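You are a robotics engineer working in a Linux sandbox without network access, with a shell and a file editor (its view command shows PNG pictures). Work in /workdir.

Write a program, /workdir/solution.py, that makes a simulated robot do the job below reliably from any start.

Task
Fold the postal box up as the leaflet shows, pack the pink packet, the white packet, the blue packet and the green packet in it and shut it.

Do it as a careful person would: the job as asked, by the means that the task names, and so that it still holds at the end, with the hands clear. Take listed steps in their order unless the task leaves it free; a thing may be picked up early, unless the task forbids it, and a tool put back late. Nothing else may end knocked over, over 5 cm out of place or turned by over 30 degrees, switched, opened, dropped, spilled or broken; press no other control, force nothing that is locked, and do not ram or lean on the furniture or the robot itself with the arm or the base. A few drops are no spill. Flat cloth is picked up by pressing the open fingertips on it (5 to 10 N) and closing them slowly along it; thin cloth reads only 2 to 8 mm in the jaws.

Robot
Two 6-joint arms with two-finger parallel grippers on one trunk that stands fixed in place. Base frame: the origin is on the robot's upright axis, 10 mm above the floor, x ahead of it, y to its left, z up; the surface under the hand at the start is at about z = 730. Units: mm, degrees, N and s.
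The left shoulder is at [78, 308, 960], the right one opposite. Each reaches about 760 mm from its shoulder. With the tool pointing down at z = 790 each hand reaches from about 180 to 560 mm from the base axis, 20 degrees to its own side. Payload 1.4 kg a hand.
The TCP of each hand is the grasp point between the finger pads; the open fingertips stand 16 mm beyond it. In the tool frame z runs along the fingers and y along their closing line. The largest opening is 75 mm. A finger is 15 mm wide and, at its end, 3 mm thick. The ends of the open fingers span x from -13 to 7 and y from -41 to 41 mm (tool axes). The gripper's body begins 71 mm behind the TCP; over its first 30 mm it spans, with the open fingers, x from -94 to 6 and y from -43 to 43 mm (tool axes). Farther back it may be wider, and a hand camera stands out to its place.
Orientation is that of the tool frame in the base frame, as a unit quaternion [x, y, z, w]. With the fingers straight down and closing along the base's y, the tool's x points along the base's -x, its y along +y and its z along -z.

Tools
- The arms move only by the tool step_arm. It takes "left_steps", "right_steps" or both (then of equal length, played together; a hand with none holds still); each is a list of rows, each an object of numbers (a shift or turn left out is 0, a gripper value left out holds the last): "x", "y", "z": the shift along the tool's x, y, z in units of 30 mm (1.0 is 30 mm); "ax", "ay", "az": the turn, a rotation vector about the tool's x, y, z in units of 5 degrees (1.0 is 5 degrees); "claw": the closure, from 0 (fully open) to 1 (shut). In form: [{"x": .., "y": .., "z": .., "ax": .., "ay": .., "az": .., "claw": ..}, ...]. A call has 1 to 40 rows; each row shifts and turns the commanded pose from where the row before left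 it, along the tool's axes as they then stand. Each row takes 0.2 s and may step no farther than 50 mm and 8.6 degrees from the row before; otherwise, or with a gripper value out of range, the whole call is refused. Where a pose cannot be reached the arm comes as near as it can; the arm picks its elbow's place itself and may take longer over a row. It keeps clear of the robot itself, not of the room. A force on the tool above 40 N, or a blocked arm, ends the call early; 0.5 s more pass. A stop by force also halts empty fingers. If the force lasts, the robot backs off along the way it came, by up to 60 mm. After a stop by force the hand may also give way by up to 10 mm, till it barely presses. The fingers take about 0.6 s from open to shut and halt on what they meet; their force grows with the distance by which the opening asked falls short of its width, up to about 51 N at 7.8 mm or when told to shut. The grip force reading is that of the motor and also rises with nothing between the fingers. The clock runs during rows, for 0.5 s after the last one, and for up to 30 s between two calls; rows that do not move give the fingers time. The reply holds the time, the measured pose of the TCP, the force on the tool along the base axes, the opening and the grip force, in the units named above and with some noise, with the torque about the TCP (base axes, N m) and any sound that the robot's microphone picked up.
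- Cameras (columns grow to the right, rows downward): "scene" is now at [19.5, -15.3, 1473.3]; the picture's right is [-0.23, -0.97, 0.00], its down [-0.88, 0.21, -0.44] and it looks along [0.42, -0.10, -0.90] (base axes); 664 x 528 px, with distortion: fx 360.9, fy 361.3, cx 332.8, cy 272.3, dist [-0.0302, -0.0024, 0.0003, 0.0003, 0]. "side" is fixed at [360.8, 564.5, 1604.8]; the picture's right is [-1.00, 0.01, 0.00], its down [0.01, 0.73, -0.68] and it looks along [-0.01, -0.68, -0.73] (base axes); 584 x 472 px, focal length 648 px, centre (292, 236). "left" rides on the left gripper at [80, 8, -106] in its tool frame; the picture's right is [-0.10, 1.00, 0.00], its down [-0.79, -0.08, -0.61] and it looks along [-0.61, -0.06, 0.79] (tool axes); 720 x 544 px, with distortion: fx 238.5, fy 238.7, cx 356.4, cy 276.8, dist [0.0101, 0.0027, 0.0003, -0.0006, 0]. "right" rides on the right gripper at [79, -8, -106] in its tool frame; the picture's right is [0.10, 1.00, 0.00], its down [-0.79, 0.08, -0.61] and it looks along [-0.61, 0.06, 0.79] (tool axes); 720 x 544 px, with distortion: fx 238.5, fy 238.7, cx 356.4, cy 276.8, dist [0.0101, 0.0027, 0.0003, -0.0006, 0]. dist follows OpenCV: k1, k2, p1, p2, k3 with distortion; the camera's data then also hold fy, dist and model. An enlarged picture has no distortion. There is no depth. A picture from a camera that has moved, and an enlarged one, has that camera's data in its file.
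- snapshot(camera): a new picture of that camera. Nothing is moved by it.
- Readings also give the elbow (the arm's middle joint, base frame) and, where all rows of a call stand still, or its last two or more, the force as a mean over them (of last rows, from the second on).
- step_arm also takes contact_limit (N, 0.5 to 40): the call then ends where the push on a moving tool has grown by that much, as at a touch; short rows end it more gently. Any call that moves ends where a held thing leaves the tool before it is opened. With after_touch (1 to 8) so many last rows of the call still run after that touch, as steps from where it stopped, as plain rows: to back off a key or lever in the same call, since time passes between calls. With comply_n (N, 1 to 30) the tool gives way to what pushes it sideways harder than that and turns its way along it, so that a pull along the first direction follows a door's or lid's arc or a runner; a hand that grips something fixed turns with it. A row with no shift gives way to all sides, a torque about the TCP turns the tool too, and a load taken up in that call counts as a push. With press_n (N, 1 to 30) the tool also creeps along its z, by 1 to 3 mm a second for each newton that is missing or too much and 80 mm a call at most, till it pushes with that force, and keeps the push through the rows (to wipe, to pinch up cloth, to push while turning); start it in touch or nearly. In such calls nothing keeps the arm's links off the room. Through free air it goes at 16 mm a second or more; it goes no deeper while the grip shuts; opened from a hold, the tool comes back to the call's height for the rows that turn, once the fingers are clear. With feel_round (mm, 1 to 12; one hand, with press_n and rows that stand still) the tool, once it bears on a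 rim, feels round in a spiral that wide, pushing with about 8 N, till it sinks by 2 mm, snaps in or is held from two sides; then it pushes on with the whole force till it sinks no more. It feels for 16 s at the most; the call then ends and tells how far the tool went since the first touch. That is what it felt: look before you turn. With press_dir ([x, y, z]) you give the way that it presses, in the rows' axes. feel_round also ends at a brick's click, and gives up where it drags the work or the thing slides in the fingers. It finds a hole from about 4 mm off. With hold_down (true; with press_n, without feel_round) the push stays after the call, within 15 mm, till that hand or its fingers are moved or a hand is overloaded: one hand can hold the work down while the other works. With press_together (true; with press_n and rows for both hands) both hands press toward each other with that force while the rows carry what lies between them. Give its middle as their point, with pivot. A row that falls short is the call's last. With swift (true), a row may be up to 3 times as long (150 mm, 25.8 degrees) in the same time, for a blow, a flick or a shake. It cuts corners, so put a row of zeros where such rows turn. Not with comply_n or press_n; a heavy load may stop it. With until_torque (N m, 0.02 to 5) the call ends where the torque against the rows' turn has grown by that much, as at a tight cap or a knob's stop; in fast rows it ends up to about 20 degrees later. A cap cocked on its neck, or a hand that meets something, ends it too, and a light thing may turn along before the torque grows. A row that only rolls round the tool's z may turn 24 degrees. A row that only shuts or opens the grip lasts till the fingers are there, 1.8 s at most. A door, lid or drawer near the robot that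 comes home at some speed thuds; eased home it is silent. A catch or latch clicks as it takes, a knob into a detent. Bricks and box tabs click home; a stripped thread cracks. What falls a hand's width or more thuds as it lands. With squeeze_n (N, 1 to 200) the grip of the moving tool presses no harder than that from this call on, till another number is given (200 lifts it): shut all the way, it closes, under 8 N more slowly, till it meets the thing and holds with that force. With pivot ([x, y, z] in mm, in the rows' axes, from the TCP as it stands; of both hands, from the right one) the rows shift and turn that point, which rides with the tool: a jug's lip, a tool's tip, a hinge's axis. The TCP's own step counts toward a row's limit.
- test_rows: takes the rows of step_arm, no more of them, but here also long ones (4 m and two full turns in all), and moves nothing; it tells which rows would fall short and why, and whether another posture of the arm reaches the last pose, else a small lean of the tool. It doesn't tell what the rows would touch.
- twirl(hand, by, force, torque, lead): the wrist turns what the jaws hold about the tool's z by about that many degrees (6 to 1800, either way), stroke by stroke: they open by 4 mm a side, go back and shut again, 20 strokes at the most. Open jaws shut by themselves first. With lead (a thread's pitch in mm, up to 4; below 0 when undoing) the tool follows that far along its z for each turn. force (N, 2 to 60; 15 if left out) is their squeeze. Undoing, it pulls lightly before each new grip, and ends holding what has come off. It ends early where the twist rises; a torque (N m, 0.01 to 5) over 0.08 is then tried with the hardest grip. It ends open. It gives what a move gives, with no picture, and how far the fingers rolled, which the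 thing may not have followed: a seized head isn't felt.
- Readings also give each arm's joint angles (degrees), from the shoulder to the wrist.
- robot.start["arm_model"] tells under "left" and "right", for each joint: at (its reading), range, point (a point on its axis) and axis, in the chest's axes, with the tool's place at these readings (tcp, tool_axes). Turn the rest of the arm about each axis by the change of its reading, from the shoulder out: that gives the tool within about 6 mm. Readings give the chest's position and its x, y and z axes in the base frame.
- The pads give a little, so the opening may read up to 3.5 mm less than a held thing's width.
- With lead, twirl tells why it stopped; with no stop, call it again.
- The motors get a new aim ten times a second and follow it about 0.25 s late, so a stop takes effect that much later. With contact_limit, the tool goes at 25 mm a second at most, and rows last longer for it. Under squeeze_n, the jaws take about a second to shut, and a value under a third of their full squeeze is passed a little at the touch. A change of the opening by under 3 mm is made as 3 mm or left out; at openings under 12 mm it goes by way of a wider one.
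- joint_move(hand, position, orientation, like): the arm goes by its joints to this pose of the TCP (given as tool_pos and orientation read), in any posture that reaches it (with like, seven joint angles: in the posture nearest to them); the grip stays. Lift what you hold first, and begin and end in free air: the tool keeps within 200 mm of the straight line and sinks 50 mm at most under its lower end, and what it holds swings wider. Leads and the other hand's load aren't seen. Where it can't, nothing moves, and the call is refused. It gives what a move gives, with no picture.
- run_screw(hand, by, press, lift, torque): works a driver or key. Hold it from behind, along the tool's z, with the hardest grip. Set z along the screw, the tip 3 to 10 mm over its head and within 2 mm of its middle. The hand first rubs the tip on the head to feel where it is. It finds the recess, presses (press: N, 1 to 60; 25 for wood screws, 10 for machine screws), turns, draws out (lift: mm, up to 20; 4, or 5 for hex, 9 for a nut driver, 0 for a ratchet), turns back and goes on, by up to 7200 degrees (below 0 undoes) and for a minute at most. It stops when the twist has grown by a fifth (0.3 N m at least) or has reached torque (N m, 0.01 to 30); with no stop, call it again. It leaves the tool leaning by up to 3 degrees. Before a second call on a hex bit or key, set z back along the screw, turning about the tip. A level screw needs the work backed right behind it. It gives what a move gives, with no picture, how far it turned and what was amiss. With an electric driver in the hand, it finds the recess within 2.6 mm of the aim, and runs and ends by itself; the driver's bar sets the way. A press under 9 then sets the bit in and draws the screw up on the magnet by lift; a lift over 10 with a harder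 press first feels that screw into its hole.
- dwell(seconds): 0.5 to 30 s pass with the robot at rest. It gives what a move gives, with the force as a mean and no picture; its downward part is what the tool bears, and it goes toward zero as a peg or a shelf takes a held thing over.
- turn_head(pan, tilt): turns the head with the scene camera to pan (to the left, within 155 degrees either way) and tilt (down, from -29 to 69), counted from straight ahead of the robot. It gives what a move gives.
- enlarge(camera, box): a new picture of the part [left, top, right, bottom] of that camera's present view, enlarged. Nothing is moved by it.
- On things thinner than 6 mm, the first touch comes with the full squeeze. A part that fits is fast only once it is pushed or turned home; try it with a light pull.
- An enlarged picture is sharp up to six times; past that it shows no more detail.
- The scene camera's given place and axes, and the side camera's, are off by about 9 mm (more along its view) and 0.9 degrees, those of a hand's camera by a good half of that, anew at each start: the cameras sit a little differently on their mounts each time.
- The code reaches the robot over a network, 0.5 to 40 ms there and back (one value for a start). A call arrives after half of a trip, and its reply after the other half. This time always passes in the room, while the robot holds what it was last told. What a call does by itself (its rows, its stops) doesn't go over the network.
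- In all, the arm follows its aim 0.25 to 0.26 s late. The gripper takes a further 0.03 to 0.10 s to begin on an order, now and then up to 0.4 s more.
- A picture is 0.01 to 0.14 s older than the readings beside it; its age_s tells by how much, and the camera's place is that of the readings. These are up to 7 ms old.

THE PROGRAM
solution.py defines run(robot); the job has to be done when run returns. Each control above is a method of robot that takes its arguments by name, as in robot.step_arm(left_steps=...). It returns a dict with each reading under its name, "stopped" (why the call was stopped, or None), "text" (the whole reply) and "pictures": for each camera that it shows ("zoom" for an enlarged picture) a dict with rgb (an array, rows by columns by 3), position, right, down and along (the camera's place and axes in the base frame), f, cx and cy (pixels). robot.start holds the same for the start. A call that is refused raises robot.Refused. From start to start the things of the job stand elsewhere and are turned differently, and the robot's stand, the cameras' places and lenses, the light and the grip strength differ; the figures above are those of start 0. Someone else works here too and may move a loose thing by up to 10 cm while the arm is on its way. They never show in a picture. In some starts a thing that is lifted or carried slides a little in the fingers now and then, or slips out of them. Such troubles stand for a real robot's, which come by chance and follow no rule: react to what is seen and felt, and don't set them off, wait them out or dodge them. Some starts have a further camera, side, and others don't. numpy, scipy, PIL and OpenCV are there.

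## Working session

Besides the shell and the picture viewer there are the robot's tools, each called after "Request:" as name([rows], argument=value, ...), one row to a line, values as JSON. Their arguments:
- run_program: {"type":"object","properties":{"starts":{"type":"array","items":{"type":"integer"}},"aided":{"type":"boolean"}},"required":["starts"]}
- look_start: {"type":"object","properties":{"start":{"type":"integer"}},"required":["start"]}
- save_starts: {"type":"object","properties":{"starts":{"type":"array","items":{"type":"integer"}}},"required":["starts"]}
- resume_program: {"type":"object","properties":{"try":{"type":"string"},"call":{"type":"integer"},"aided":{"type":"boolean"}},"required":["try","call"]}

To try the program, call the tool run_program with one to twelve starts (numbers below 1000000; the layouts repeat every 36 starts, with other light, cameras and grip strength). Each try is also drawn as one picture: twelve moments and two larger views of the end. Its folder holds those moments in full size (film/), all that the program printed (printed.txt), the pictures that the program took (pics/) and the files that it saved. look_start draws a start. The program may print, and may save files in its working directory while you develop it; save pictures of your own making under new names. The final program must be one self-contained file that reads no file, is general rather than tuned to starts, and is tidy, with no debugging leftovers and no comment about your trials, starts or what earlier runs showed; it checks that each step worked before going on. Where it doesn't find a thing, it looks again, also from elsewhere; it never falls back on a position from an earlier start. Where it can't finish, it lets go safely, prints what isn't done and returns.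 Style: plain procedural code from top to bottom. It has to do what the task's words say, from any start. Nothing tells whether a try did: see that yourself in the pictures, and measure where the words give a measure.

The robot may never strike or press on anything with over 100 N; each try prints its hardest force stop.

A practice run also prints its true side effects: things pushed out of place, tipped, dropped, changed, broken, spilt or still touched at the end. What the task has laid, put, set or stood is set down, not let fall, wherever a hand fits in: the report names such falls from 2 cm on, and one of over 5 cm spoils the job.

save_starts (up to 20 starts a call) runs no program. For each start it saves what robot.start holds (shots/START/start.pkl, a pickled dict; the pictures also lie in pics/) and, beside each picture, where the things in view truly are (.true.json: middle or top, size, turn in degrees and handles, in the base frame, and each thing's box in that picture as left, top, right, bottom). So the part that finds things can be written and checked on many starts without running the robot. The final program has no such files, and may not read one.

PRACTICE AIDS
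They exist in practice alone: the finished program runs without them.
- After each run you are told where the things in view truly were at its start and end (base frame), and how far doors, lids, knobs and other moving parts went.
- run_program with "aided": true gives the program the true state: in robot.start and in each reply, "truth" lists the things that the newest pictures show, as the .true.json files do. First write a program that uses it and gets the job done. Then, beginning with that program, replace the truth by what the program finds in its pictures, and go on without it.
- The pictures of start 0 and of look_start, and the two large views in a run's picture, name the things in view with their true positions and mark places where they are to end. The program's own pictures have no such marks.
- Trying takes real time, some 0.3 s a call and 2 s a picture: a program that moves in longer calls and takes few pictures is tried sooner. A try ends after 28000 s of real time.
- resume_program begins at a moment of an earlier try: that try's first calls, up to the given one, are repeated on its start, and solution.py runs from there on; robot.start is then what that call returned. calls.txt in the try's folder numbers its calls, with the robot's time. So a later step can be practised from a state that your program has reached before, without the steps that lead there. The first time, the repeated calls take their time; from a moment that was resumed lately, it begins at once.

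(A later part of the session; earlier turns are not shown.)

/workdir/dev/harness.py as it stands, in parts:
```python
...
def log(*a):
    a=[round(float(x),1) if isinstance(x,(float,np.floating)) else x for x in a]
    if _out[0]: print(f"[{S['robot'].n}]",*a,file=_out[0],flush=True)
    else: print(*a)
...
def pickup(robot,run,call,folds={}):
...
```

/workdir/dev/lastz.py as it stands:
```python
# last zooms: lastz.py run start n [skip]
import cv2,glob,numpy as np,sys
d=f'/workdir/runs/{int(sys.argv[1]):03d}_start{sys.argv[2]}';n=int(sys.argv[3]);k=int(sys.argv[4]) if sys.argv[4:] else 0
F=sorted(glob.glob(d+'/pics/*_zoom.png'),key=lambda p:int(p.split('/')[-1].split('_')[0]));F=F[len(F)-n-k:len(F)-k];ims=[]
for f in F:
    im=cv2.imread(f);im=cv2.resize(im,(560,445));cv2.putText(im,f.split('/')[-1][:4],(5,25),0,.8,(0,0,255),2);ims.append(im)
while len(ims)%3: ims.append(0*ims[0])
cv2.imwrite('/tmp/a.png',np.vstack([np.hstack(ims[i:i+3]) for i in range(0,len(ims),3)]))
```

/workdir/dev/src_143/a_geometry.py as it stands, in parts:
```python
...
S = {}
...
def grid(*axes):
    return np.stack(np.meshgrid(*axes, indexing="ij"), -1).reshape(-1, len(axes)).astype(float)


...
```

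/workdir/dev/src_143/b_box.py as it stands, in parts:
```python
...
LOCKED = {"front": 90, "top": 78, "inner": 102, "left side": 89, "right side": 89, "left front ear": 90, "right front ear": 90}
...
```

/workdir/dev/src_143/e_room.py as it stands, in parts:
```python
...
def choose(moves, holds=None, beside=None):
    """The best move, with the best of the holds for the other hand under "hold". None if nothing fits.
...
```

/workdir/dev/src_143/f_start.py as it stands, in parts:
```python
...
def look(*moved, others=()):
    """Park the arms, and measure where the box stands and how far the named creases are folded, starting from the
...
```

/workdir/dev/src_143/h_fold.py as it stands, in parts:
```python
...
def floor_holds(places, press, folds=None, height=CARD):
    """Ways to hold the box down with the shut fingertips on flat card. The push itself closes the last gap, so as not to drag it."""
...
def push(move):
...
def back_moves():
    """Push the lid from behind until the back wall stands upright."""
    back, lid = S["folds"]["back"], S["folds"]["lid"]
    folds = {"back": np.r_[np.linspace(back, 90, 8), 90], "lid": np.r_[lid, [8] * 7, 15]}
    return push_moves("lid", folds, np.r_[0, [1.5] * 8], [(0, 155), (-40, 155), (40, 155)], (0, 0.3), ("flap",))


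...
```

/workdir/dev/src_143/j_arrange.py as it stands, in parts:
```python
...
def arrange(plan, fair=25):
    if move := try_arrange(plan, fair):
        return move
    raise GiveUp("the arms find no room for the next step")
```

View /tmp/a.png

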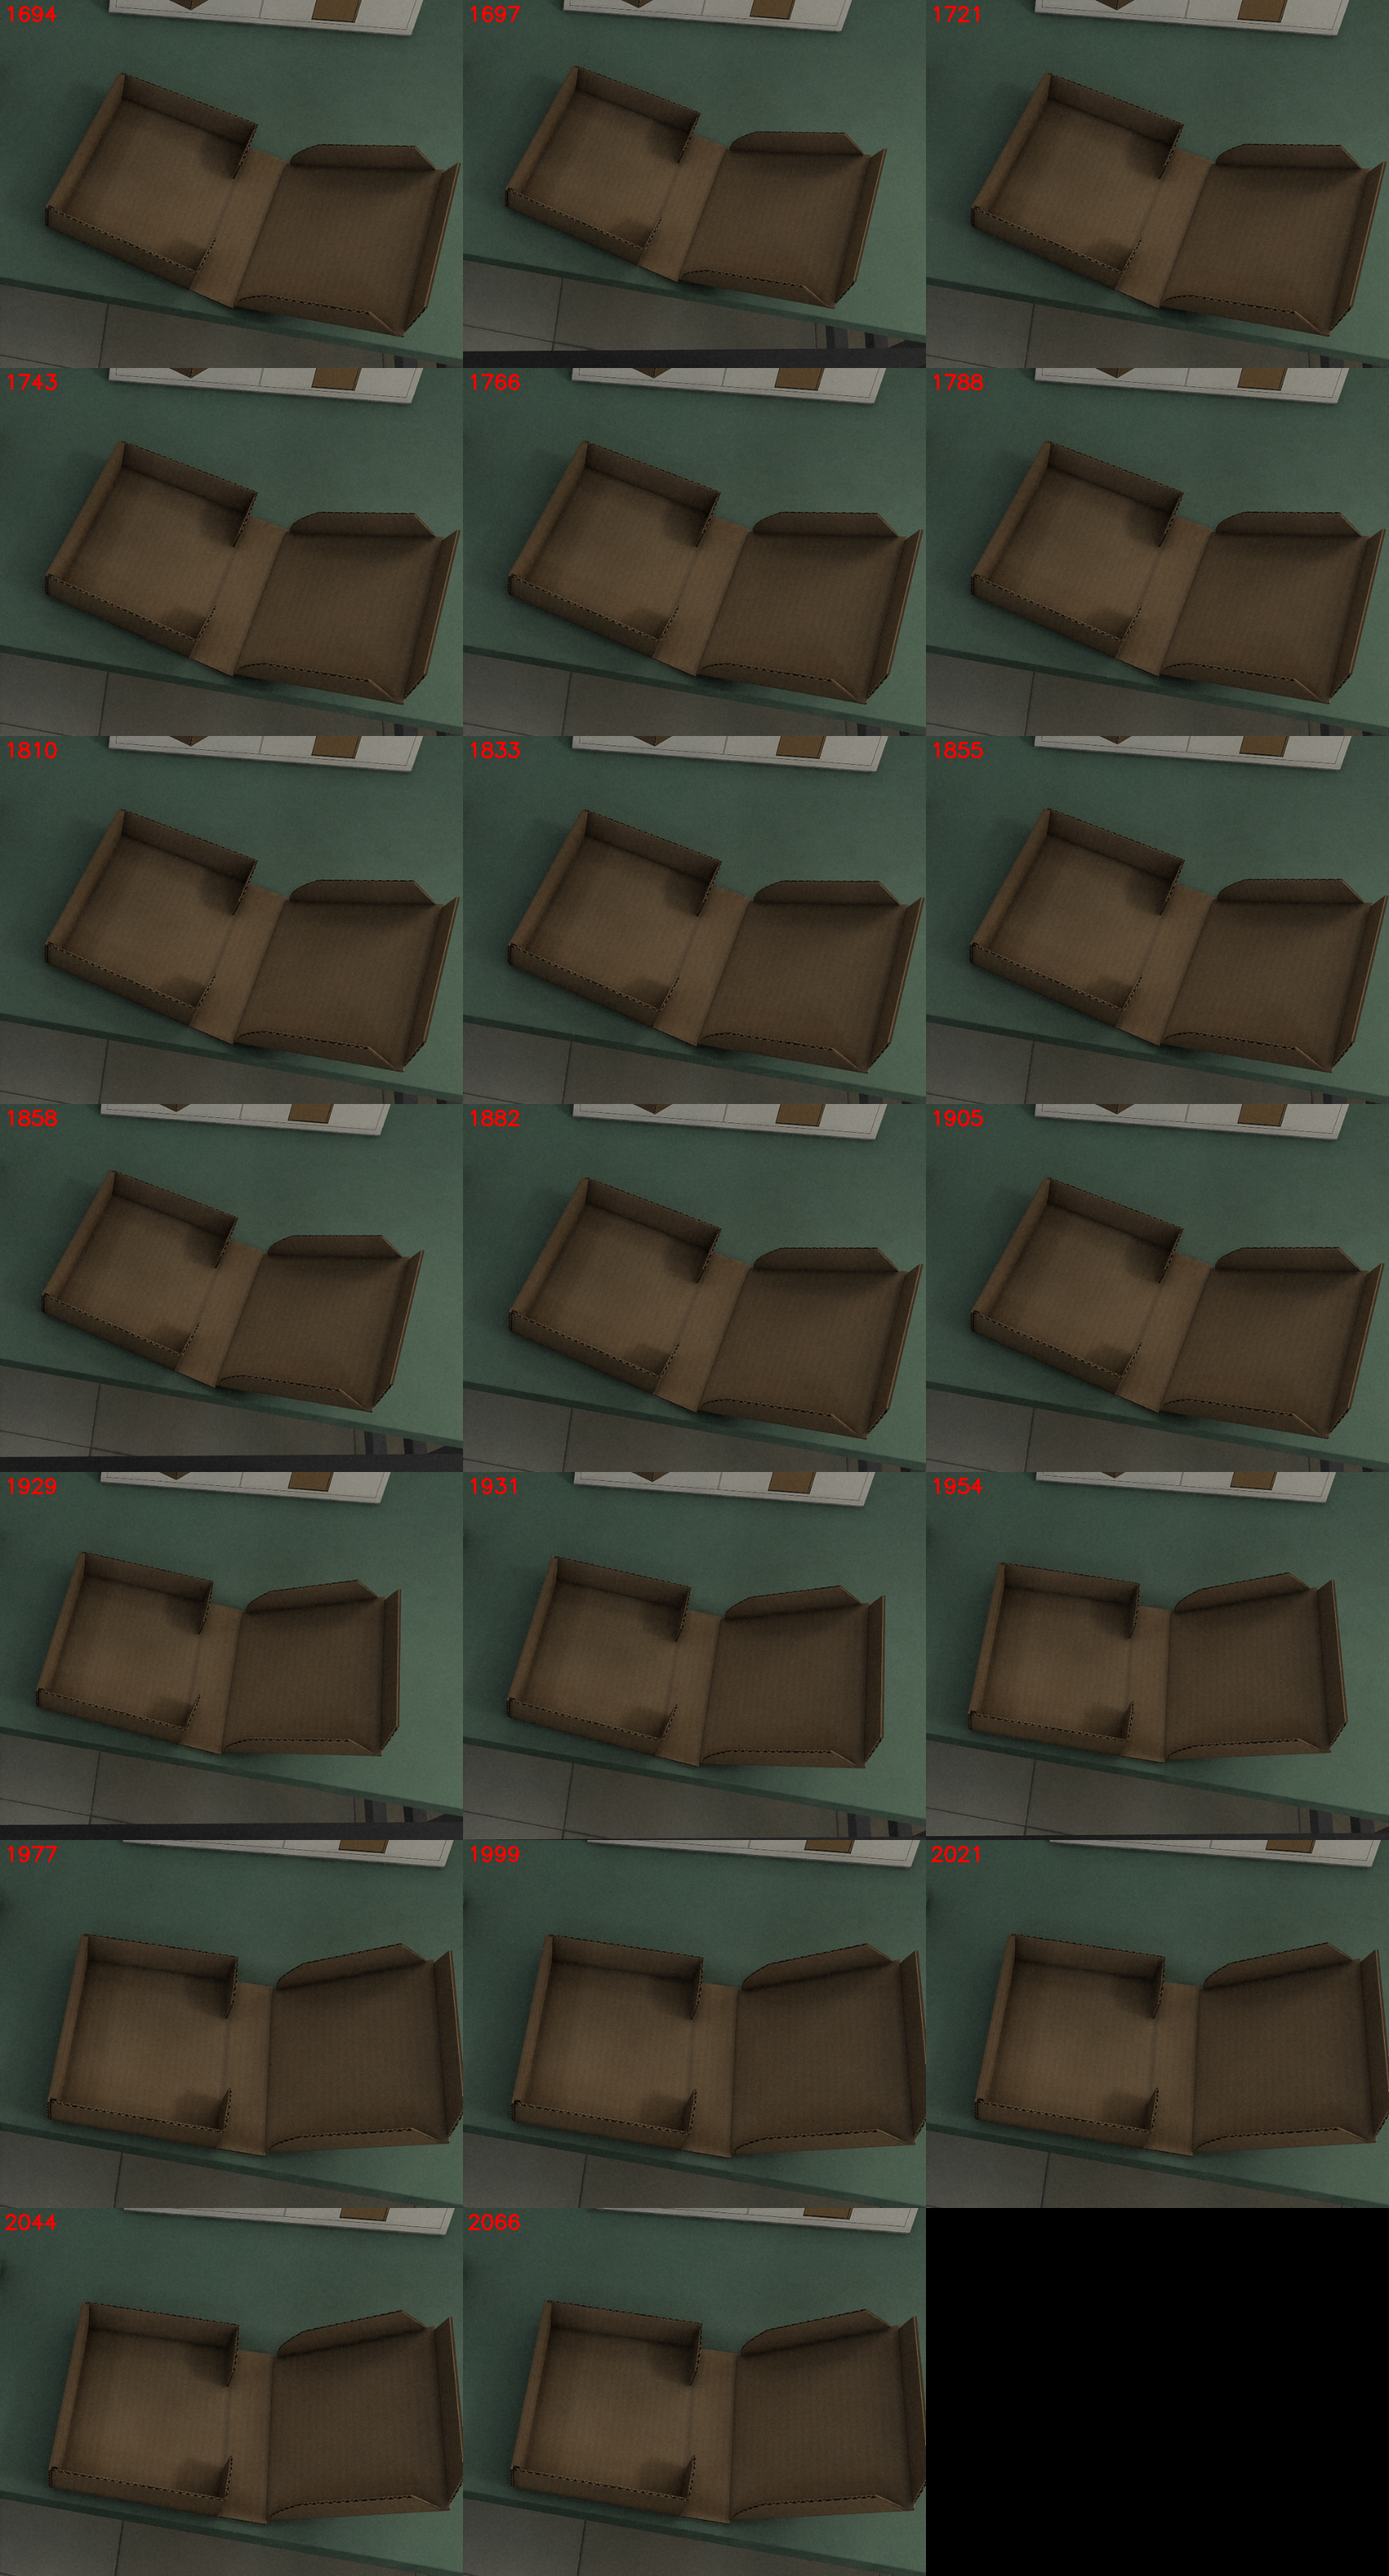

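```bash
cd /workdir && python3 dev/lastz.py 145 428 12 26; cp /tmp/a.png /tmp/b.png; python3 -c "
import cv2
im=cv2.imread('runs/145_start428/pics/2066_zoom.png');print(im.shape)
h,w=im.shape[:2]
c=im[int(.2*h):int(.9*h),int(.3*w):int(.7*w)]
cv2.imwrite('/tmp/c.png',cv2.convertScaleAbs(cv2.resize(c,None,fx=2.5,fy=2.5,interpolation=cv2.INTER_CUBIC),alpha=2.2))"; cat dev/harness.py; cat dev/rebuild.py; cat dev/whole.py; cat dev/ed.py
```

```text
(524, 664, 3)
# dev harness: loads src/*.py into one namespace, logs calls, checkpoints state
import glob,pickle,os,sys,time,copy
import numpy as np
np.set_printoptions(precision=1,suppress=True,linewidth=200)
for _f in sorted(glob.glob('/workdir/src/[a-z]_*.py')): exec(compile(open(_f).read(),_f,'exec'))
_out=[None]
def log(*a):
    a=[round(float(x),1) if isinstance(x,(float,np.floating)) else x for x in a]
    if _out[0]: print(f"[{S['robot'].n}]",*a,file=_out[0],flush=True)
    else: print(*a)
class Log:
    def __init__(s,robot,n=0):
        s.r=robot;s.start=robot.start;s.Refused=robot.Refused;s.n=n;s.truth=robot.start.get('truth');s.folds={};s.box=None
        s.f=open('log.pkl','wb');pickle.dump((n,'start',{},robot.start),s.f)
    def __getattr__(s,n):
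        def f(**k):
            s.n+=1
            r=getattr(s.r,n)(**k);pickle.dump((s.n,n,k,r),s.f);s.f.flush();s.truth=r.get('truth')
            s.folds.update(truefolds(s.truth or []));s.box=truebox(s.truth or []) or s.box
            for l in r['text'].split('\n'):
                if 'sound' in l or 'click' in l or 'heard' in l or 'short' in l: log('TEXT',l)
            return r
        return f
def readlog(p):
    out=[]
    with open(rundir(p)+'/log.pkl','rb') as f:
        while True:
            try: out.append(pickle.load(f))
            except EOFError: return out
def rundir(p):
    r,s=p if isinstance(p,tuple) else (p,'*')
    return glob.glob(f'/workdir/runs/{int(r):03d}_start{s}')[0]
def checkpoint(name):
    pickle.dump((S['robot'].n,{k:v for k,v in S.items() if k!='robot'}),open(f'ck_{name}.pkl','wb'));log('CHECKPOINT',name)
def load(run,name):
    n,st=pickle.load(open(f'{rundir(run)}/ck_{name}.pkl','rb'));S.update(st);S['trace']=0;S.setdefault('unsure',set());S.setdefault('locked',LOCKED if st['folds']['front']>82 else {});S['shunned']=[];S['doubts']=0;'spots' in st or 'clear' not in st or mkspots();S.setdefault('seen',dict(S['folds']));S.setdefault('pictures',pickle.load(open('/workdir/shots/25/start.pkl','rb'))['pictures']);return n
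def begin(robot,run=None,name=None):
    _out[0]=open('o.txt','w')
    n=load(run,name) if run else 0
    S['robot']=Log(robot,n)
    return S['robot']
NAMES={'front wall':'front','wall top':'top','inner wall':'inner','back wall':'back','lid flap':'flap','left lid wing':'left wing','right lid wing':'right wing'}
def truefolds(things):
    return {NAMES.get(t['name'][11:],t['name'][11:]):t['now'] for t in things if 'now' in t and t['name'].startswith('postal box')}
def truebox(things):
    t=[t for t in things if t['name']=='postal box']
    return (t[0]['centre'],t[0]['yaw']-90,t[0]['tilt']) if t else None
def zoom(at,half=110):
    pic=S['scene_picture'];x,y=to_pixels(pic,carry(inv(S['scene']),at)).astype(int).tolist()
    return S['robot'].enlarge(camera='scene',box=[x-half,y-int(half*.79),x+half,y+int(half*.79)])
def tell(msg='',cam=None):
    r=S['robot'].snapshot(camera=cam) if cam else zoom(carry(S['box'],[-30,0,40]),130)
    log(msg,truebox(r['truth']),sf(truefolds(r['truth'])))
    return r
DOWN=turn(1,180)
def ori(heading,lean,side=0,roll=0):
    # box frame; fingers lean toward heading by lean; roll 0: camera side faces heading
    return turn(2,heading)@turn(1,-lean)@turn(0,side)@turn(0,180)@turn(2,roll)
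def at(p,R): return S['box']@shift(np.array(p,float))@R
def here(h): return (inv(S['box'])@tip_pose(h))[:3,3]
def jm(h,q):
    if np.shape(q)==(4,4): q=tip_joints(h,q)
    assert joint_room(q)>-8,q
    a=S['want'][h];n=int(np.abs(q-a).max()/6)+1
    follow(h,np.linspace(a,q,n+1)[1:])
def st(h,m=''): log(m,h,'tip',here(h),'want',(inv(S['box'])@tip_pose(h,S['want'][h]))[:3,3],'dq',S['q'][h]-S['want'][h],'F',S['box'][:3,:3].T@S['reply'][h+'_ft_force'],S['width'][h],S['reply'][h+'_finger_force'])
PARK=np.array([-45,10,80,80,90,0.])
def bf(*f): return S['box'][:3,:3]@f
def sync(r):
    c,yaw,_=truebox(r['truth']);S['box']=flat_pose(c[0],c[1],yaw)
def truth_state(things):
    S.setdefault('folds',{n:0. for n in CREASES});S.setdefault('packets',{});S.setdefault('obstacles',[])
    S['folds'].update(truefolds(things))
    if truebox(things): c,yaw,_=truebox(things);S['box']=flat_pose(c[0],c[1],yaw)
    for t in things:
        if t['name']=='packet':
            n=min(PACKETS,key=lambda n:norm(np.sort(PACKETS[n])-np.sort(t['size'])));S['packets'][n]=flat_pose(*t['centre'][:2],t['yaw'])
def true_leaflet(t):
    F=flat_pose(*t['centre'][:2],t['yaw'])
    if F[:2,1]@F[:2,3]<0: F=F@turn(2,180)
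    return [(F@shift(0,-96,0)@turn(0,60)@shift(0,152,-60),(210,152,60))]
def see(msg=''):
    r=tell(msg);truth_state(r['truth'])
def sidez(half=120,at=(0,0,40)):
    x,y=to_pixels(S['side_picture'],carry(inv(S['side'])@S['box'],at)).astype(int).tolist()
    return S['robot'].enlarge(camera='side',box=[max(x-half,0),max(0,y-int(half*.8)),min(x+half,583),min(471,y+int(half*.8))])
def felt(h):
    q=S['q'][h];J=np.array([force_lead(h,q[None],f)[0] for f in np.eye(3)]).T
    w=1/np.array([.3,.8,.7,.5,.5,.5])
    return S['box'][:3,:3].T@np.linalg.lstsq(J*w[:,None],(aimed_joints(h)-q)*w,rcond=None)[0]
def trace(move,i):
    if S.get('trace'):
        h=move['hand'];t=S['robot'].truth or [];f=truefolds(t);b=truebox(t)
        R=lambda v:' '.join(f'{x:.0f}' for x in v)
        log(i,' '.join(f"{short(k)} {v[i]:.0f}/{f.get(k,np.nan):.0f}" for k,v in move['folds'].items()),' '.join(f'{short(k)} {f.get(k,np.nan):.0f}' for k in S.get('watch',())),'| err',R(here(h)-move['tips'][i][:3,3]),'| F',R(felt(h)),'w',R([S['width'][h],S['reply'][h+'_finger_force']]),'| box',R(flat_numbers(inv(S['box'])@S['T']@flat_pose(*b[0][:2],b[1]))) if b else '',b and b[2])
def short(k): return ''.join(w[0] for w in k.split()).upper() if ' ' in k else k
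def sf(f): return ' '.join(f'{short(k)} {f[k]:.0f}' for k in CREASES if abs(f.get(k,0))>.6)
def seeall(msg=''):
    for p,h in (((100,0,30),70),((-100,0,30),70),((-115,0,10),25),((-250,0,30),70)):
        try: truth_state(sidez(h,p)['truth'])
        except Exception as e: pass
    log(msg,flat_numbers(S['box']),sf(S['folds']))
def spantrace(move,roll,width):
    if S.get('trace'):
        h=move['hand'];t=S['robot'].truth or [];f=truefolds(t);b=truebox(t)
        R=lambda v:' '.join(f'{x:.0f}' for x in v)
        T=inv(S['box']@move['bearing'])@tip_pose(h)@inv(move['lie'])@shift(0,-S['width'][h]/2,0)
        log(' '.join(f"{short(k)} {f.get(k,np.nan):.0f}" for k in list(move['folds'])+list(S.get('watch',()))),'| roll',R([roll,unmotion(T)[3]]),'at',R(T[:3,3]),'| F',R(move['bearing'][:3,:3].T@felt(h)),'w',R([width,S['width'][h],S['reply'][h+'_finger_force']]),'| box',R(flat_numbers(inv(S['box'])@S['T']@flat_pose(*b[0][:2],b[1]))) if b else '')
def why(moves,holds=None):
    from collections import Counter
    for h in SIDE:
        ms=within_reach(h,moves,240);ok=with_room(ms);c=Counter()
        for m in ms[:60]:
            balls=robot_balls(h,m['path'],m['widths']);near=balls[...,4:,:];out=[]
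            g={k:block_gaps(near,*b) for k,b in work_blocks(S['box']@m.get('boxes',EYE),m.get('folds')).items()};g['table']=near[...,2]-near[...,3]
            for k,x in g.items():
                out.append((1.5*x[:,:BODY-4].min()-3,k+' body'))
                if k not in m['touch']: out.append((3*x[:,BODY-4:].min()-3,k+' finger'))
            for k,b in zip(('plate','mast','leaflet'),trunk_blocks()+S['obstacles']): out.append((block_gaps(near,*b).min()-8,k))
            if min(out)[0]<12: c[min(out)[1]]+=1
        log('why',h,'reach',len(ms),'top',ms and round(ms[0]['score']),'room',len(ok),'best',ok and round(max(m['score']+m['spare'] for m in ok)),dict(c),'holds',holds and len(with_room(within_reach(OTHER[h],holds,300))))
def dry(s,name='end'): S.update(pickle.load(open(f'/tmp/dry/{s}/ck_{name}.pkl','rb'))[1])
def seeback():
    # back fold from the lid's true middle
    for p in ((-230,0,50),(-130,0,130)):
        t=sidez(40,p)['truth'];truth_state(t)
        for x in t:
            if x['name']=='postal box lid':
                c=carry(inv(S['box']),np.array(x['centre'])-(0,0,S['table_z']));a=np.arange(-5,110,.5)
                P=(crease_frame('lid',{'back':a})@(0,86.5,0,1))[:,:3];S['folds']['back']=a[norm(P-c,axis=1).argmin()];log('back',S['folds']['back'],'lid',S['folds']['lid']);return
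def history(run,*names):
    last=None
    for n,c,k,r in readlog(run):
        f=truefolds(r.get('truth') or []);v=tuple(round(f[x]) if x in f else None for x in names)
        if v!=last and any(x is not None for x in v): print(n,c[:4],''.join(x[0] for x in k if x.endswith('_steps')),*['-' if x is None else x for x in v],end=' | ');last=v
    print()
def rejoin(robot,run,name,call):
    # resume at a moment without a checkpoint
    robot=begin(robot,run,name);robot.n=call
    if robot.start['truth']:
        take_readings(robot.start);S['want']=dict(S['q']);S['aim']={h:read_tcp(robot.start,h) for h in SIDE};S['unsure']=set(SIDE)
    seeall();park(*SIDE);return robot
def towto(*p):
    tow(choose(tow_moves(['front','left side','right side'],between(EYE,inv(S['box'])@flat_pose(*p),40,10))));park(*SIDE);see()

def gather(names):
    box=S['robot'].box
    return dict(S['robot'].folds),box and S.get('T',EYE)@flat_pose(*box[0][:2],box[1])
def true_look(picture,moved,more):
    if S['robot'].start.get('truth') is None: S['tl']=({},None,moved);return
    got,box=gather(moved);S['tl']=(got,box,moved)
    with open('looks.pkl','ab') as f: pickle.dump(dict(n=S['robot'].n,picture=picture,more=more,moved=moved,scene=S['scene'],box=S['box'],folds=dict(S['folds']),packets=dict(S['packets']),true=got,truebox=box),f)
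    if S.get('cheat',0): S['folds'].update({k:v for k,v in got.items() if k in moved or abs(v-S['folds'][k])>3})
def after_look(agreement,share):
    got,box,moved=S.pop('tl')
    pickle.dump((S['robot'].n,{k:v for k,v in S.items() if k!='robot'}),open(f'ck_{S["robot"].n}.pkl','wb'))
    log('look',flat_numbers(S['box']).round(),'err',box is not None and flat_numbers(inv(box)@S['box']),f'{agreement:.2f} {share:.2f}',' '.join(f"{short(k)} {S['folds'][k]:.0f}/{got.get(k,np.nan):.0f}" for k in CREASES if k in moved or abs(got.get(k,np.nan)-S['folds'][k])>4))

def job(robot,run=None,name=None,first=0,last=99):
    # steps: 0 sides, 1-4 ears, 5 front, 6 parts, 7 back, 8-11 pack, 12 lid
    robot=begin(robot,run,name);t=time.time()
    try:
        if not run: survey(robot);checkpoint('cal')
        for i,(w,f) in enumerate(list_steps()):
            if first<=i<=last: persevere(f);checkpoint(f's{i}');log('DONE',i,w,round(time.time()-t))
    except (GiveUp,robot.Refused) as e: log('GIVEUP',e);checkpoint('end')
def rep(m,h):
    if S.get('trace'): log(m,S['width'][h],'z',here(h)[2],'tilt',round(np.degrees(np.arcsin(-(inv(S['box'])@tip_pose(h))[0,2]))),'F',felt(h).round(),*[S['robot'].folds.get(k) for k in ('front','top','inner')],S['clicks'],S["robot"].box and S["robot"].box[2])
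def mkspots():
    q=S['q'];S['q']=dict.fromkeys(SIDE,PARKED);spots = MAP[(S["table"] > 50) & (S["clear"] > 49) & (MAP[..., 0] > 230)]
    S["spots"] = spots[sight_gaps(S.get("scene",shift(20,-15,740)), spots, BODY) > 12];S['q']=q;return spots
def pickup(robot,run,call,folds={}):
    # resume an unaided try (after rebuild.py) at a moment with parked arms
    robot=begin(robot,run,'cal');robot.n=call
    r=robot.dwell(seconds=.5);take_readings(r);S['want']=dict(S['q']);S['aim']={h:read_tcp(r,h) for h in SIDE};S['unsure']=set(SIDE)
    for h in SIDE: settle(h)
    S['folds'].update(folds)
    for b in ([150,100,520,400],[230,180,400,320],[330,180,520,330],[200,250,400,400],[330,250,520,400]):
        t=robot.enlarge(camera='scene',box=b)['truth'];S['folds'].update(truefolds(t))
        for x in t:
            if x['name']=='packet': S['packets'][min(PACKETS,key=lambda n:norm(np.sort(PACKETS[n])-np.sort(x['size'])))]=S['T']@flat_pose(*x['centre'][:2],x['yaw'])
    S['box']=gather([])[1];S['folds']={k:max(v,0) for k,v in S['folds'].items()};S['seen']=dict(S['folds']);S['locked']=LOCKED if S['folds']['front']>82 else {}
    log('pickup',flat_numbers(S['box']),sf(S['folds']));look();return robot
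# rebuild.py run start: makes ck_cal.pkl of an unaided try from its saved pictures (needs save_starts)
exec(open('/workdir/dev/harness.py').read())
import json
d=rundir((sys.argv[1],sys.argv[2]));start=pickle.load(open(f'/workdir/shots/{sys.argv[2]}/start.pkl','rb'))
F=sorted(glob.glob(d+'/pics/*.png'),key=lambda p:int(p.split('/')[-1].split('_')[0]));F=[f for f in F if '/000_' not in f]
def pic(f): return {**json.load(open(f[:-3]+'json')),'rgb':cv2.imread(f)[...,::-1].copy()}
class Fake:
    Refused=RuntimeError;start=start;n=0
    def turn_head(s,**k): pass
    def snapshot(s,camera): f=F.pop(0);assert camera in f,f;return {'pictures':{camera:pic(f)}}
    def enlarge(s,**k): return s.snapshot('zoom')
def follow(hand,path,**k): S['q'][hand]=S['want'][hand]=path[-1];return True
def calibrate(hand,attempt):
    sights=[]
    while hand in F[0]:
        picture=pic(F.pop(0));q=arm_joints(hand,inv(foot(hand))@stated_pose(picture)@inv(S['mount'][hand]))
        _,traced=fit_view(picture,inv(hand_camera(hand,q))@S['box'])
        if len(traced[0])>=70:
            sights.append((q,picture,traced,pose_stack(S['box'],S['folds'])))
            if fit_arm(hand,sights)>.55+.15*attempt and len(sights)>1:
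                sights=min((sights[:i]+sights[i+1:] for i in range(len(sights))),key=partial(fit_arm,hand));fit_arm(hand,sights)
    print(hand,len(sights),round(fit_arm(hand,sights),2));return len(sights)>=6
def look_at_packets(): pass
start.pop('truth',0);survey(Fake())
things=json.load(open(f'/workdir/shots/{sys.argv[2]}/pics/000_scene.true.json'));things=things['things'] if isinstance(things,dict) else things
c,yaw,_=truebox(things);S['T']=S['box']@inv(flat_pose(*c[:2],yaw))
pickle.dump((0,{k:v for k,v in S.items() if k!='robot'}),open(d+'/ck_cal.pkl','wb'));print(flat_numbers(S['T']))
exec(open('/workdir/dev/harness.py').read())
def run(robot): job(robot)
# tiny edit helper: from ed import *; rep('h', old, new)
import glob
def path(k): return glob.glob(f'/workdir/src/{k}_*.py')[0] if len(k)==1 else k
def rep(k,a,b):
    p=path(k);s=open(p).read();assert s.count(a)==1,(s.count(a),a);open(p,'w').write(s.replace(a,b))
def put(k,name,text):
    "replace top-level def name (or append)"
    import re
    p=path(k);s=open(p).read();m=re.search(r'^def '+name+r'\(.*?(?=^\S|\Z)',s,re.S|re.M) if name else None
    text=text.strip('\n')
    if m: s=s[:m.start()]+(text+'\n\n\n' if text else '')+s[m.end():]
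    else: assert not name,name;s=s.rstrip('\n')+'\n\n\n'+text
    open(p,'w').write(s.rstrip('\n')+'\n')
```

View /tmp/b.png

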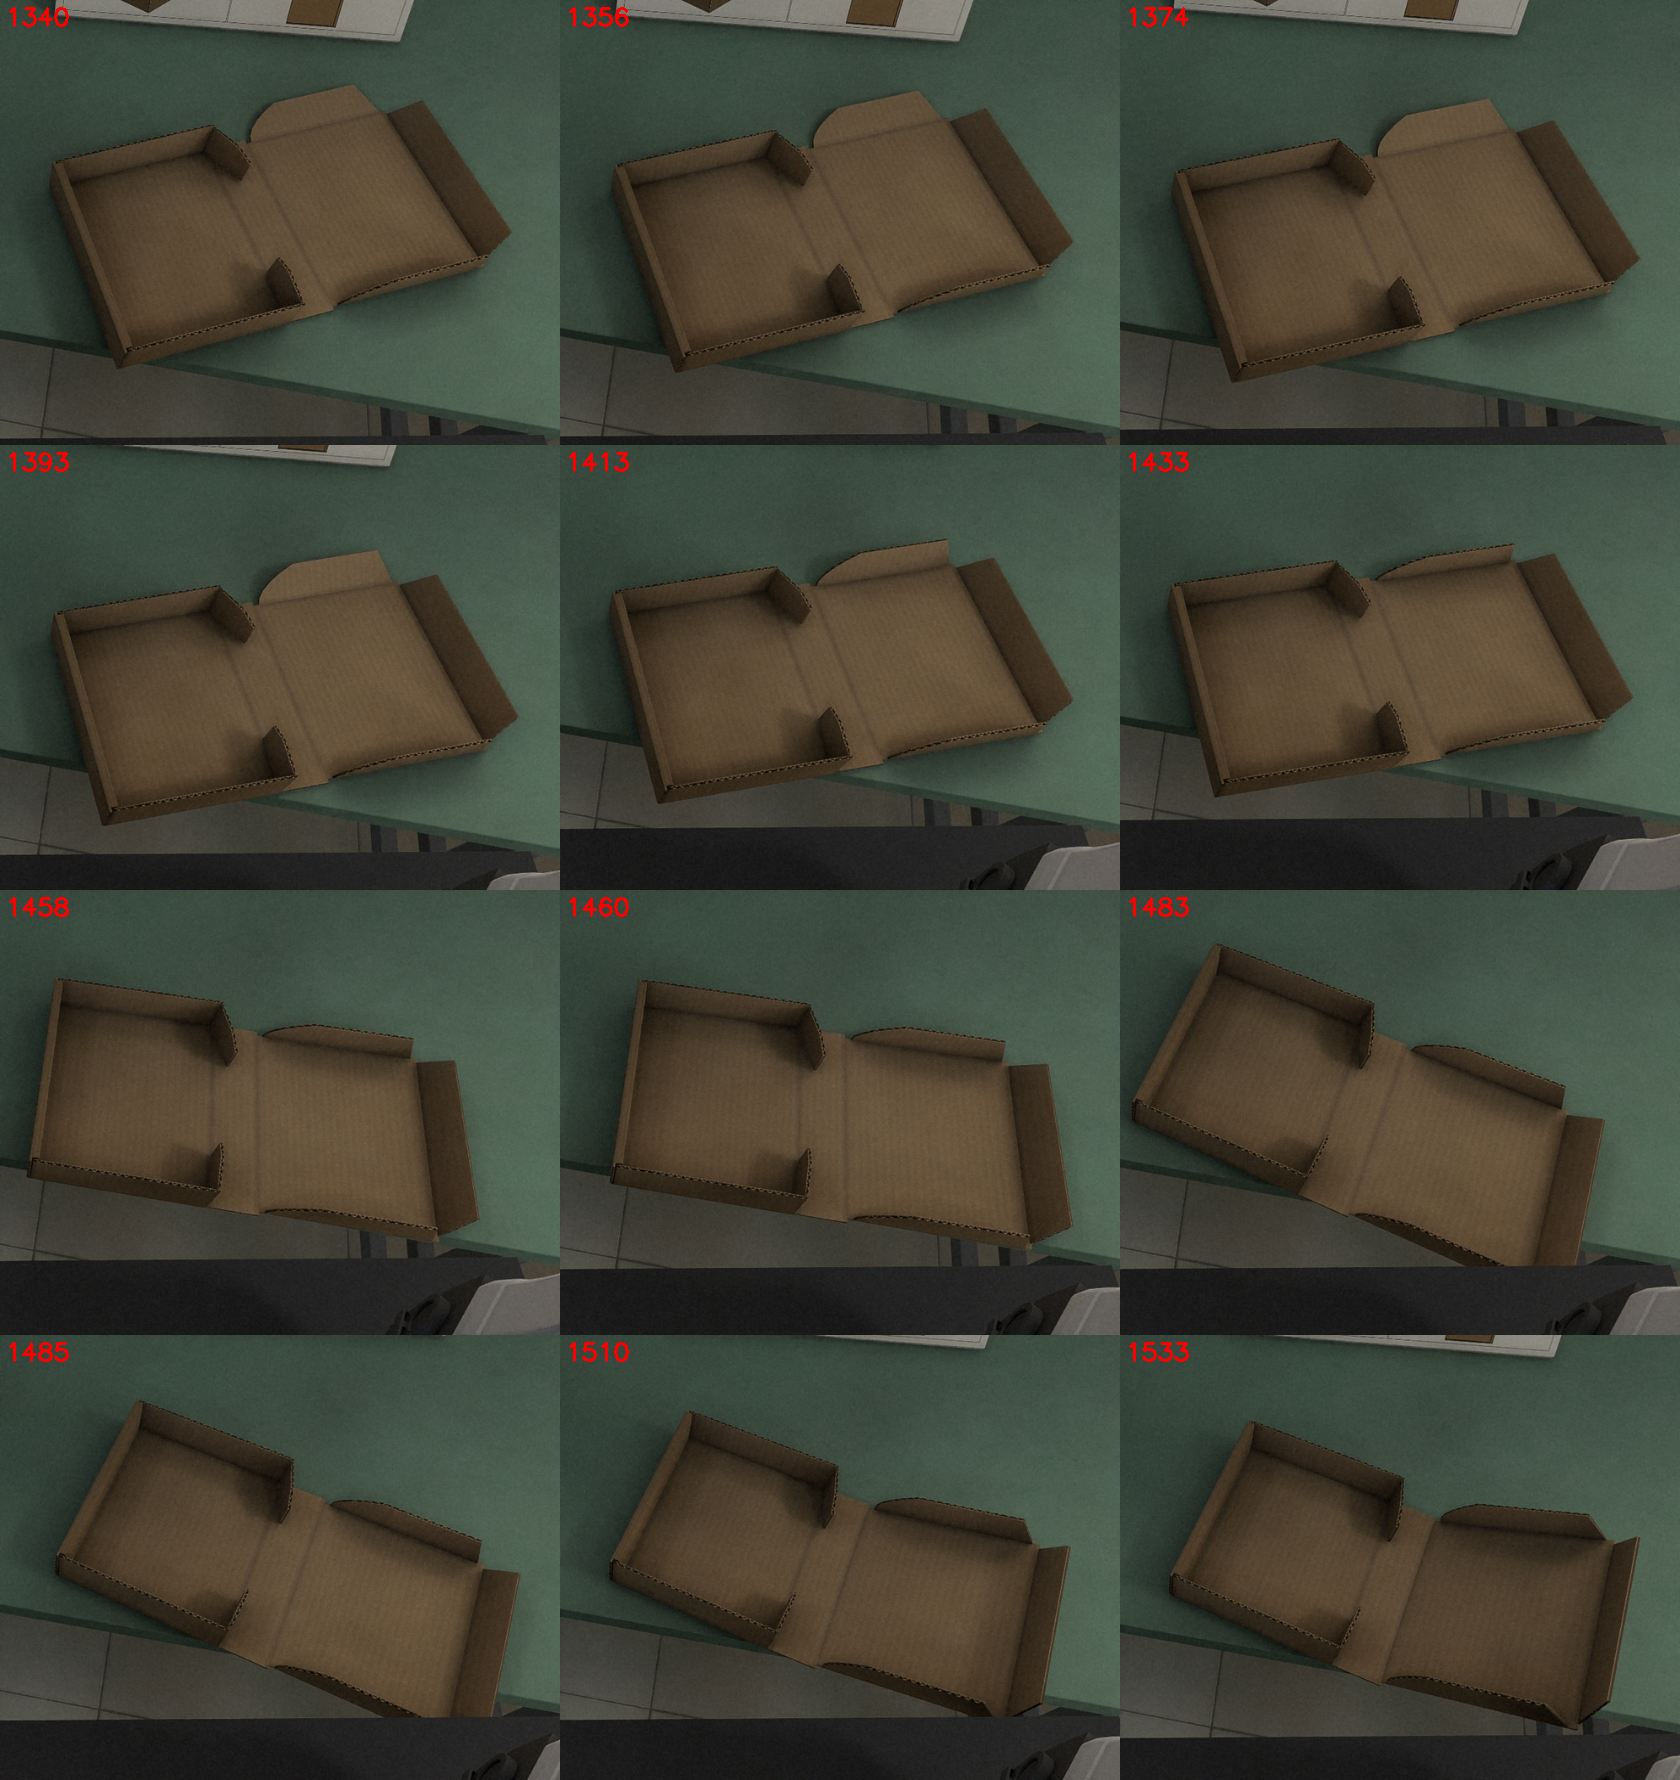

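View /tmp/c.png

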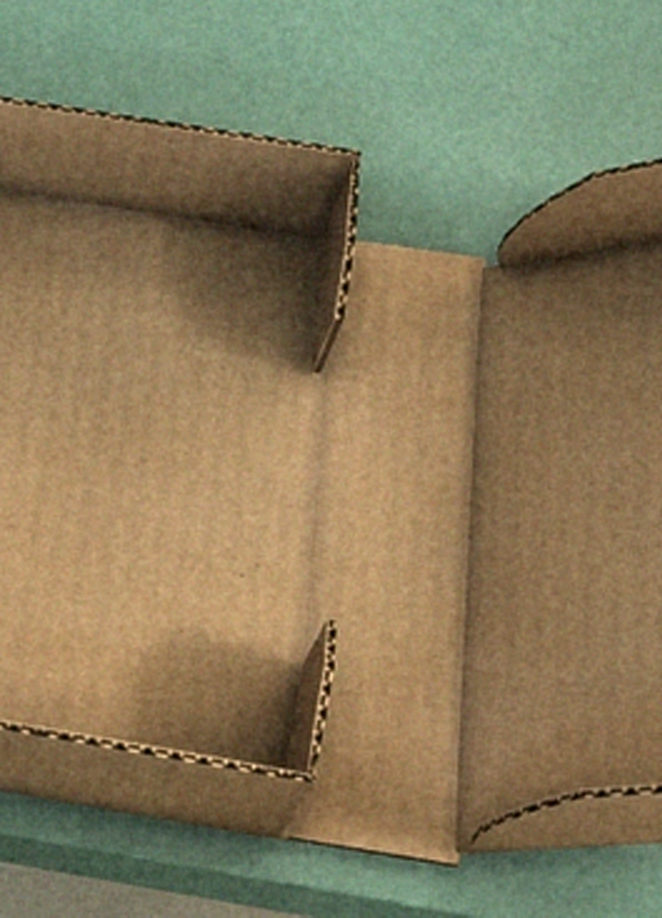

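Request:
save_starts(starts=[428])

```text
shots/428: start.pkl, pics/000_scene.true.json, pics/000_right.true.json, pics/000_left.true.json, pics/000_side.true.json
```

```bash
cd /workdir/dev && sed -n 1,75p ../src/b_box.py; python3 rebuild.py 145 428; python3 - <<'E'
import re
L=[l.split() for l in open('/workdir/runs/145_start428/calls.txt')]
E=[l for l in L if l[3]=='enlarge']
import glob
F=sorted(int(p.split('/')[-1].split('_')[0]) for p in glob.glob('/workdir/runs/145_start428/pics/*_zoom.png'))
print(len(E),len(F));print([(f,int(e[0])) for f,e in zip(F[::-1],E[::-1])][::-1][-36:])
E
for d in ../runs/143_* ../runs/139_*; do echo "== ${d##*/}"; sed -n '/DONE 6/,/DONE 7/p' $d/o.txt | grep -v "CHECK\|DONE\|place\|TEXT" | cut -c1-150 | grep "look" | sed 's/look.*\] [0-9.]* [0-9.]*//' | tr '\n' ' '; echo; done
```

```text
# ---------------------------------------------------------------- the box

# Box frame: origin under the middle of the floor, x to the front wall, y to the right side, z up.
CARD = 3.0
PACKETS = {"pink": (70, 44, 26), "white": (72, 42, 19), "blue": (66, 46, 21), "green": (68, 42, 28)}
RAISED = {"front": 50, "top": 3, "inner": 22}
CREASED = {"front": 36, "top": 52, "inner": 18}
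SPRUNG = {"front": 50, "top": 55, "inner": 50}
AJAR = {"back": 50, "lid": 45, "flap": 50}
LOCKED = {"front": 90, "top": 78, "inner": 102, "left side": 89, "right side": 89, "left front ear": 90, "right front ear": 90}


def mirrored(half):
    return half + [(x, -y) for x, y in half[::-1]]


def list_panels():
    """name: (parent, point on the crease, way from the crease outward, outline in the flat blank)."""
    panels = {
        "floor": (None, None, None, mirrored([(91.6, 106.5), (-91.6, 106.5)])),
        "front": ("floor", (91.6, 0), (1, 0), mirrored([(139.6, 108), (91.6, 108)])),
        "top": ("front", (139.6, 0), (1, 0), mirrored([(146.4, 103.6), (139.6, 104)])),
        "inner": ("top", (146.4, 0), (1, 0), mirrored([(192.6, 41.5), (195.5, 43), (195.5, 75), (192.6, 76.5),
                                                       (192.6, 100.8), (146.4, 103.6)])),
        "back": ("floor", (-91.6, 0), (-1, 0), mirrored([(-91.6, 106.5), (-139.6, 106.5)])),
        "lid": ("back", (-139.6, 0), (-1, 0), mirrored([(-139.6, 102.5), (-312.5, 102.5)])),
        "flap": ("lid", (-312.5, 0), (-1, 0), mirrored([(-312.5, 97.4), (-352.3, 85.4)])),
    }
    for s, name in ((1, "right "), (-1, "left ")):
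        for part, parent, crease, way, outline in (
                ("side", "floor", (0, 106.5), (0, 1),
                 [(88.2, 106.5), (88.2, 154.5), (-88.2, 154.5), (-88.2, 106.5)]),
                ("front ear", name + "side", (88.2, 131), (1, 0),
                 [(88.2, 110), (148.2, 110), (148.2, 142.5), (128.4, 152.5), (88.2, 152.5)]),
                ("back ear", name + "side", (-88.2, 131), (-1, 0),
                 [(-88.2, 152.5), (-123.4, 152.5), (-143.5, 142.5), (-143.5, 110), (-88.2, 110)]),
                ("wing", "lid", (-226, 102.1), (0, 1),
                 [(-145, 102.5), (-146.8, 109.3), (-155.7, 121.3), (-170.7, 132.2), (-189.5, 142),
                  (-290.3, 142), (-305.8, 102.5)])):
            panels[name + part] = (parent, (crease[0], s * crease[1]), (way[0], s * way[1]),
                                   [(x, s * y) for x, y in outline][::s])
    return panels


PANELS = list_panels()
# A crease's frame in the flat blank: x along it, y out across its panel, z toward the box's inside.
CREASES = {name: shift(*at, CARD / 2) @ turn(2, np.degrees(np.arctan2(way[1], way[0])) - 90)
           for name, (parent, at, way, _) in PANELS.items() if parent}


def crease_turn(name, degrees):
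    return CREASES[name] @ turn(0, degrees) @ inv(CREASES[name])


def panel_poses(box, folds):
    """For each panel, the transform from the flat blank to where the panel now is."""
    poses = {"floor": box}
    for name, (parent, _, _, _) in PANELS.items():
        if parent:
            poses[name] = poses[parent] @ crease_turn(name, folds.get(name, 0.0))
    return poses


def crease_frame(name, folds=None):
    """The crease's frame in the box frame, turned with its panel."""
    return panel_poses(EYE, {**S["folds"], **(folds or {})})[name] @ CREASES[name]


def pose_stack(box, folds):
    return np.array(list(panel_poses(box, folds).values()))


def list_edges():
    """Frames along the panels' outlines in the flat blank (x along the edge, y outward), and the panel of each."""
    frames, owners = [], []
blank 94.8
leaflet [ 696.3 -316.3  -95.6] 123.3
left 11 0.22
right 11 0.37
moved [1.3 0.5 0.1]
[  5.8 -12.5   0.3]
104 104
[(1374, 1310), (1393, 1328), (1413, 1348), (1433, 1368), (1458, 1393), (1460, 1395), (1483, 1418), (1485, 1420), (1510, 1445), (1533, 1468), (1558, 1492), (1582, 1516), (1604, 1538), (1627, 1560), (1649, 1582), (1671, 1604), (1694, 1626), (1697, 1629), (1721, 1653), (1743, 1675), (1766, 1697), (1788, 1719), (1810, 1741), (1833, 1763), (1855, 1785), (1858, 1788), (1882, 1812), (1905, 1834), (1929, 1858), (1931, 1860), (1954, 1883), (1977, 1906), (1999, 1928), (2021, 1950), (2044, 1972), (2066, 1994)]
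== 143_start396
[957]  back 13/13 lid 0/-1 [980]  back 30/30 lid 0/-1 
== 143_start397
[944]  back 8/13 lid 4/-1 [967]  back 30/30 lid 0/-1 
== 143_start398
[899]  back 10/13 lid 3/-1 [922]  back 28/30 lid 0/-1 
== 143_start399
[1002]  back 11/13 lid 0/-1 [1025]  back 29/30 lid 0/-1 
== 143_start400
[1234]  RS 89/91 [1260]  back 10/12 lid 3/-1 [1271]  lid 3/-1 RS 89/91 [1295]  back 31/30 lid 0/-0 
== 143_start401
[958]  front 90/90 RW 96/92 [984]  back 12/13 lid 0/-1 [1007]  back 30/30 lid 0/-1 
== 143_start402
[983]  top 78/82 inner 102/97 back 12/13 lid 1/-1 [993]  top 78/82 inner 102/97 RS 89/91 [1017]  top 78/82 inner 102/97 back 30/30 lid 0/-1 
== 143_start403
[950]  RS 89/91 [976]  back 11/13 lid 2/-1 [999]  back 29/30 lid 0/-1 
== 143_start404
[991]  back 13/13 lid 0/-1 [1014]  back 29/29 lid 0/-2 
== 143_start405
[1123]  back 9/12 lid 4/-1 [1133]  RS 89/91 [1157]  back 27/30 lid 1/-2 
== 143_start406
[870]  back 8/12 lid 4/-1 [880]  front 90/90 [904]  back 28/29 lid 0/-2 
== 143_start407
[1004]  back 11/13 lid 1/-1 [1027]  back 29/30 lid 0/-1 
== 139_start372
[923]  back 9/13 lid 4/-1 [946]  back 30/30 lid 0/-1 
== 139_start373
[898]  back 14/13 lid 0/-1 [921]  back 31/30 lid 0/-1 
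== 139_start374
[956]  back 8/13 lid 4/-1 [977]  RS 89/91 [1001]  back 29/30 lid 0/-1 
== 139_start375
[1015]  back 10/12 lid 1/-1 [1038]  back 26/29 lid 3/-2 
== 139_start376
[915]  back 7/7 lid 10/9 [938]  back 23/21 lid 11/13 
== 139_start377
[1012]  back 12/13 lid 1/-1 [1035]  back 29/30 lid 0/-1 
== 139_start378
[896]  back 11/13 lid 2/-1 [919]  back 28/30 lid 1/-1 
== 139_start379
[922]  back 13/13 lid 0/-1 [932]  RS 89/91 [956]  back 31/30 lid 0/-1 
== 139_start380
[1033]  top 78/92 inner 102/87 back 9/13 lid 3/-1 [1056]  top 78/92 inner 102/87 back 28/30 lid 1/-2 
== 139_start381
[1062]  back 8/13 lid 3/-1 [1085]  back 29/30 lid 0/-1 
== 139_start382
[929]  back 8/12 lid 3/-1 [966]  lid 3/-1 RS 89/90 [990]  back 31/30 lid 0/-1 
== 139_start383
[955]  back 11/12 lid 1/-1 [965]  RS 89/91 [989]  back 30/30 lid 0/-1 
```

```bash
cd /workdir && cat > solution.py <<'E'
exec(open('/workdir/dev/harness.py').read())
def run(robot):
    robot=pickup(robot,(145,428),1560,{**LOCKED,'left back ear':88,'right back ear':85,'lid':34,'flap':58,'left wing':91,'right wing':86})
    S['trace']=1;S['watch']=('left back ear','right back ear','left side','right side')
    log('true',robot.folds)
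    look('left back ear','right back ear')
    holds = floor_holds(grid((0, 20, 45), (-30, 0, 30)), 14, {"back": 90, "lid": 18})
    moves = back_moves()
    push(arrange(lambda: choose(moves, holds), 0))
    look("back", "lid", others=[{"back": 5, "lid": 30}])
    log('true',robot.folds)
E
python3 - <<'E'
import cv2,numpy as np
ims=[]
for n in (578,602,620,639,665,714,780,797,1558,1582,1604,1627):
    im=cv2.imread(f'/workdir/runs/145_start428/pics/{n}_zoom.png');im=cv2.convertScaleAbs(cv2.resize(im,(560,445)),alpha=1.6);cv2.putText(im,str(n),(5,25),0,.8,(0,0,255),2);ims.append(im)
cv2.imwrite('/tmp/a.png',np.vstack([np.hstack(ims[i:i+3]) for i in range(0,len(ims),3)]))
E
sed -n "$(grep -n '^def look(' src/*.py | cut -d: -f2),+50p" $(grep -l '^def look(' src/*.py)
```

```text
def look(*moved, others=()):
    """Park the arms, and measure where the box stands and how far the named creases are folded, starting from the
    folds expected, those last seen and any others given. A box that is not where it was left is sought in the whole view."""
    park(*SIDE)
    guesses = [S["folds"]]
    for folds in ({**S["folds"], **some} for some in (*others, S["seen"])):
        if all(max(abs(folds[name] - guess[name]) for name in folds) > 15 for guess in guesses):
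            guesses.append(folds)
    for far in (0, 60, 120, 200):
        if far:
            picture = scene_picture()
            around = grid(np.arange(-far, far + 1, 20), np.arange(-far, far + 1, 20), np.arange(-40, 41, 10))
            shift_box(search_box(picture, colour_maps(picture), flat_numbers(S["box"]) + around)[0])
        picture = box_picture()
        true_look(picture, moved, [])
        maps, fits = colour_maps(picture), []
        for S["folds"] in guesses:
            fits.append(fit_box(picture, maps, moved))
        _, box, S["folds"] = max(fits, key=lambda fit: fit[0])
        S["seen"] = dict(S["folds"])
        strayed = norm(flat_numbers(inv(S["box"]) @ box) * (1, 1, 3))
        shift_box(box)
        in_sight = np.mean(outline_at(S["box"])[0, :, 0] > HIDDEN_UP_TO)
        agreement = search_box(picture, maps, flat_numbers(S["box"])[None])[1] / max(in_sight, 0.45)
        after_look(agreement, 1)
        if agreement > 0.7 and strayed < 35:
            return
    if agreement < 0.35:
        raise GiveUp("the box is not to be made out")


def spot_packets(camera, names, least=0.5):
    """Note where a camera sees the named packets. Gives those that it misses. Of two that are seen in one place, the likelier counts."""
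    picture = S["robot"].snapshot(camera=camera)["pictures"][camera]
    maps, missed = colour_maps(picture), list(names)
    finds = {name: search_packet(picture, camera_pose(camera), maps, name) for name in names}
    for name, (pose, agreement) in sorted(finds.items(), key=lambda find: -find[1][1]):
        if agreement > least and all(norm((pose - other)[:3, 3]) > 30 for key, other in S["packets"].items() if key not in missed):
            S["packets"][name] = pose
            missed.remove(name)
    if any(a < 0.6 for _, a in finds.values()): log("faint", camera, *[f"{n} {100 * a:.0f}" for n, (_, a) in finds.items() if a < 0.6])
    return missed


def look_at_packets():
    """A packet that is hidden from the scene camera, and was not laid in the box, is sought with the hands' cameras."""
    park(*SIDE)
    missed = [name for name in spot_packets("scene", PACKETS) if name not in S["packets"] or not is_packed(name)]
    for hand in SIDE:
        for q in view_poses(hand)[::2] if missed else ():
            if missed and try_travel(hand, q):
```

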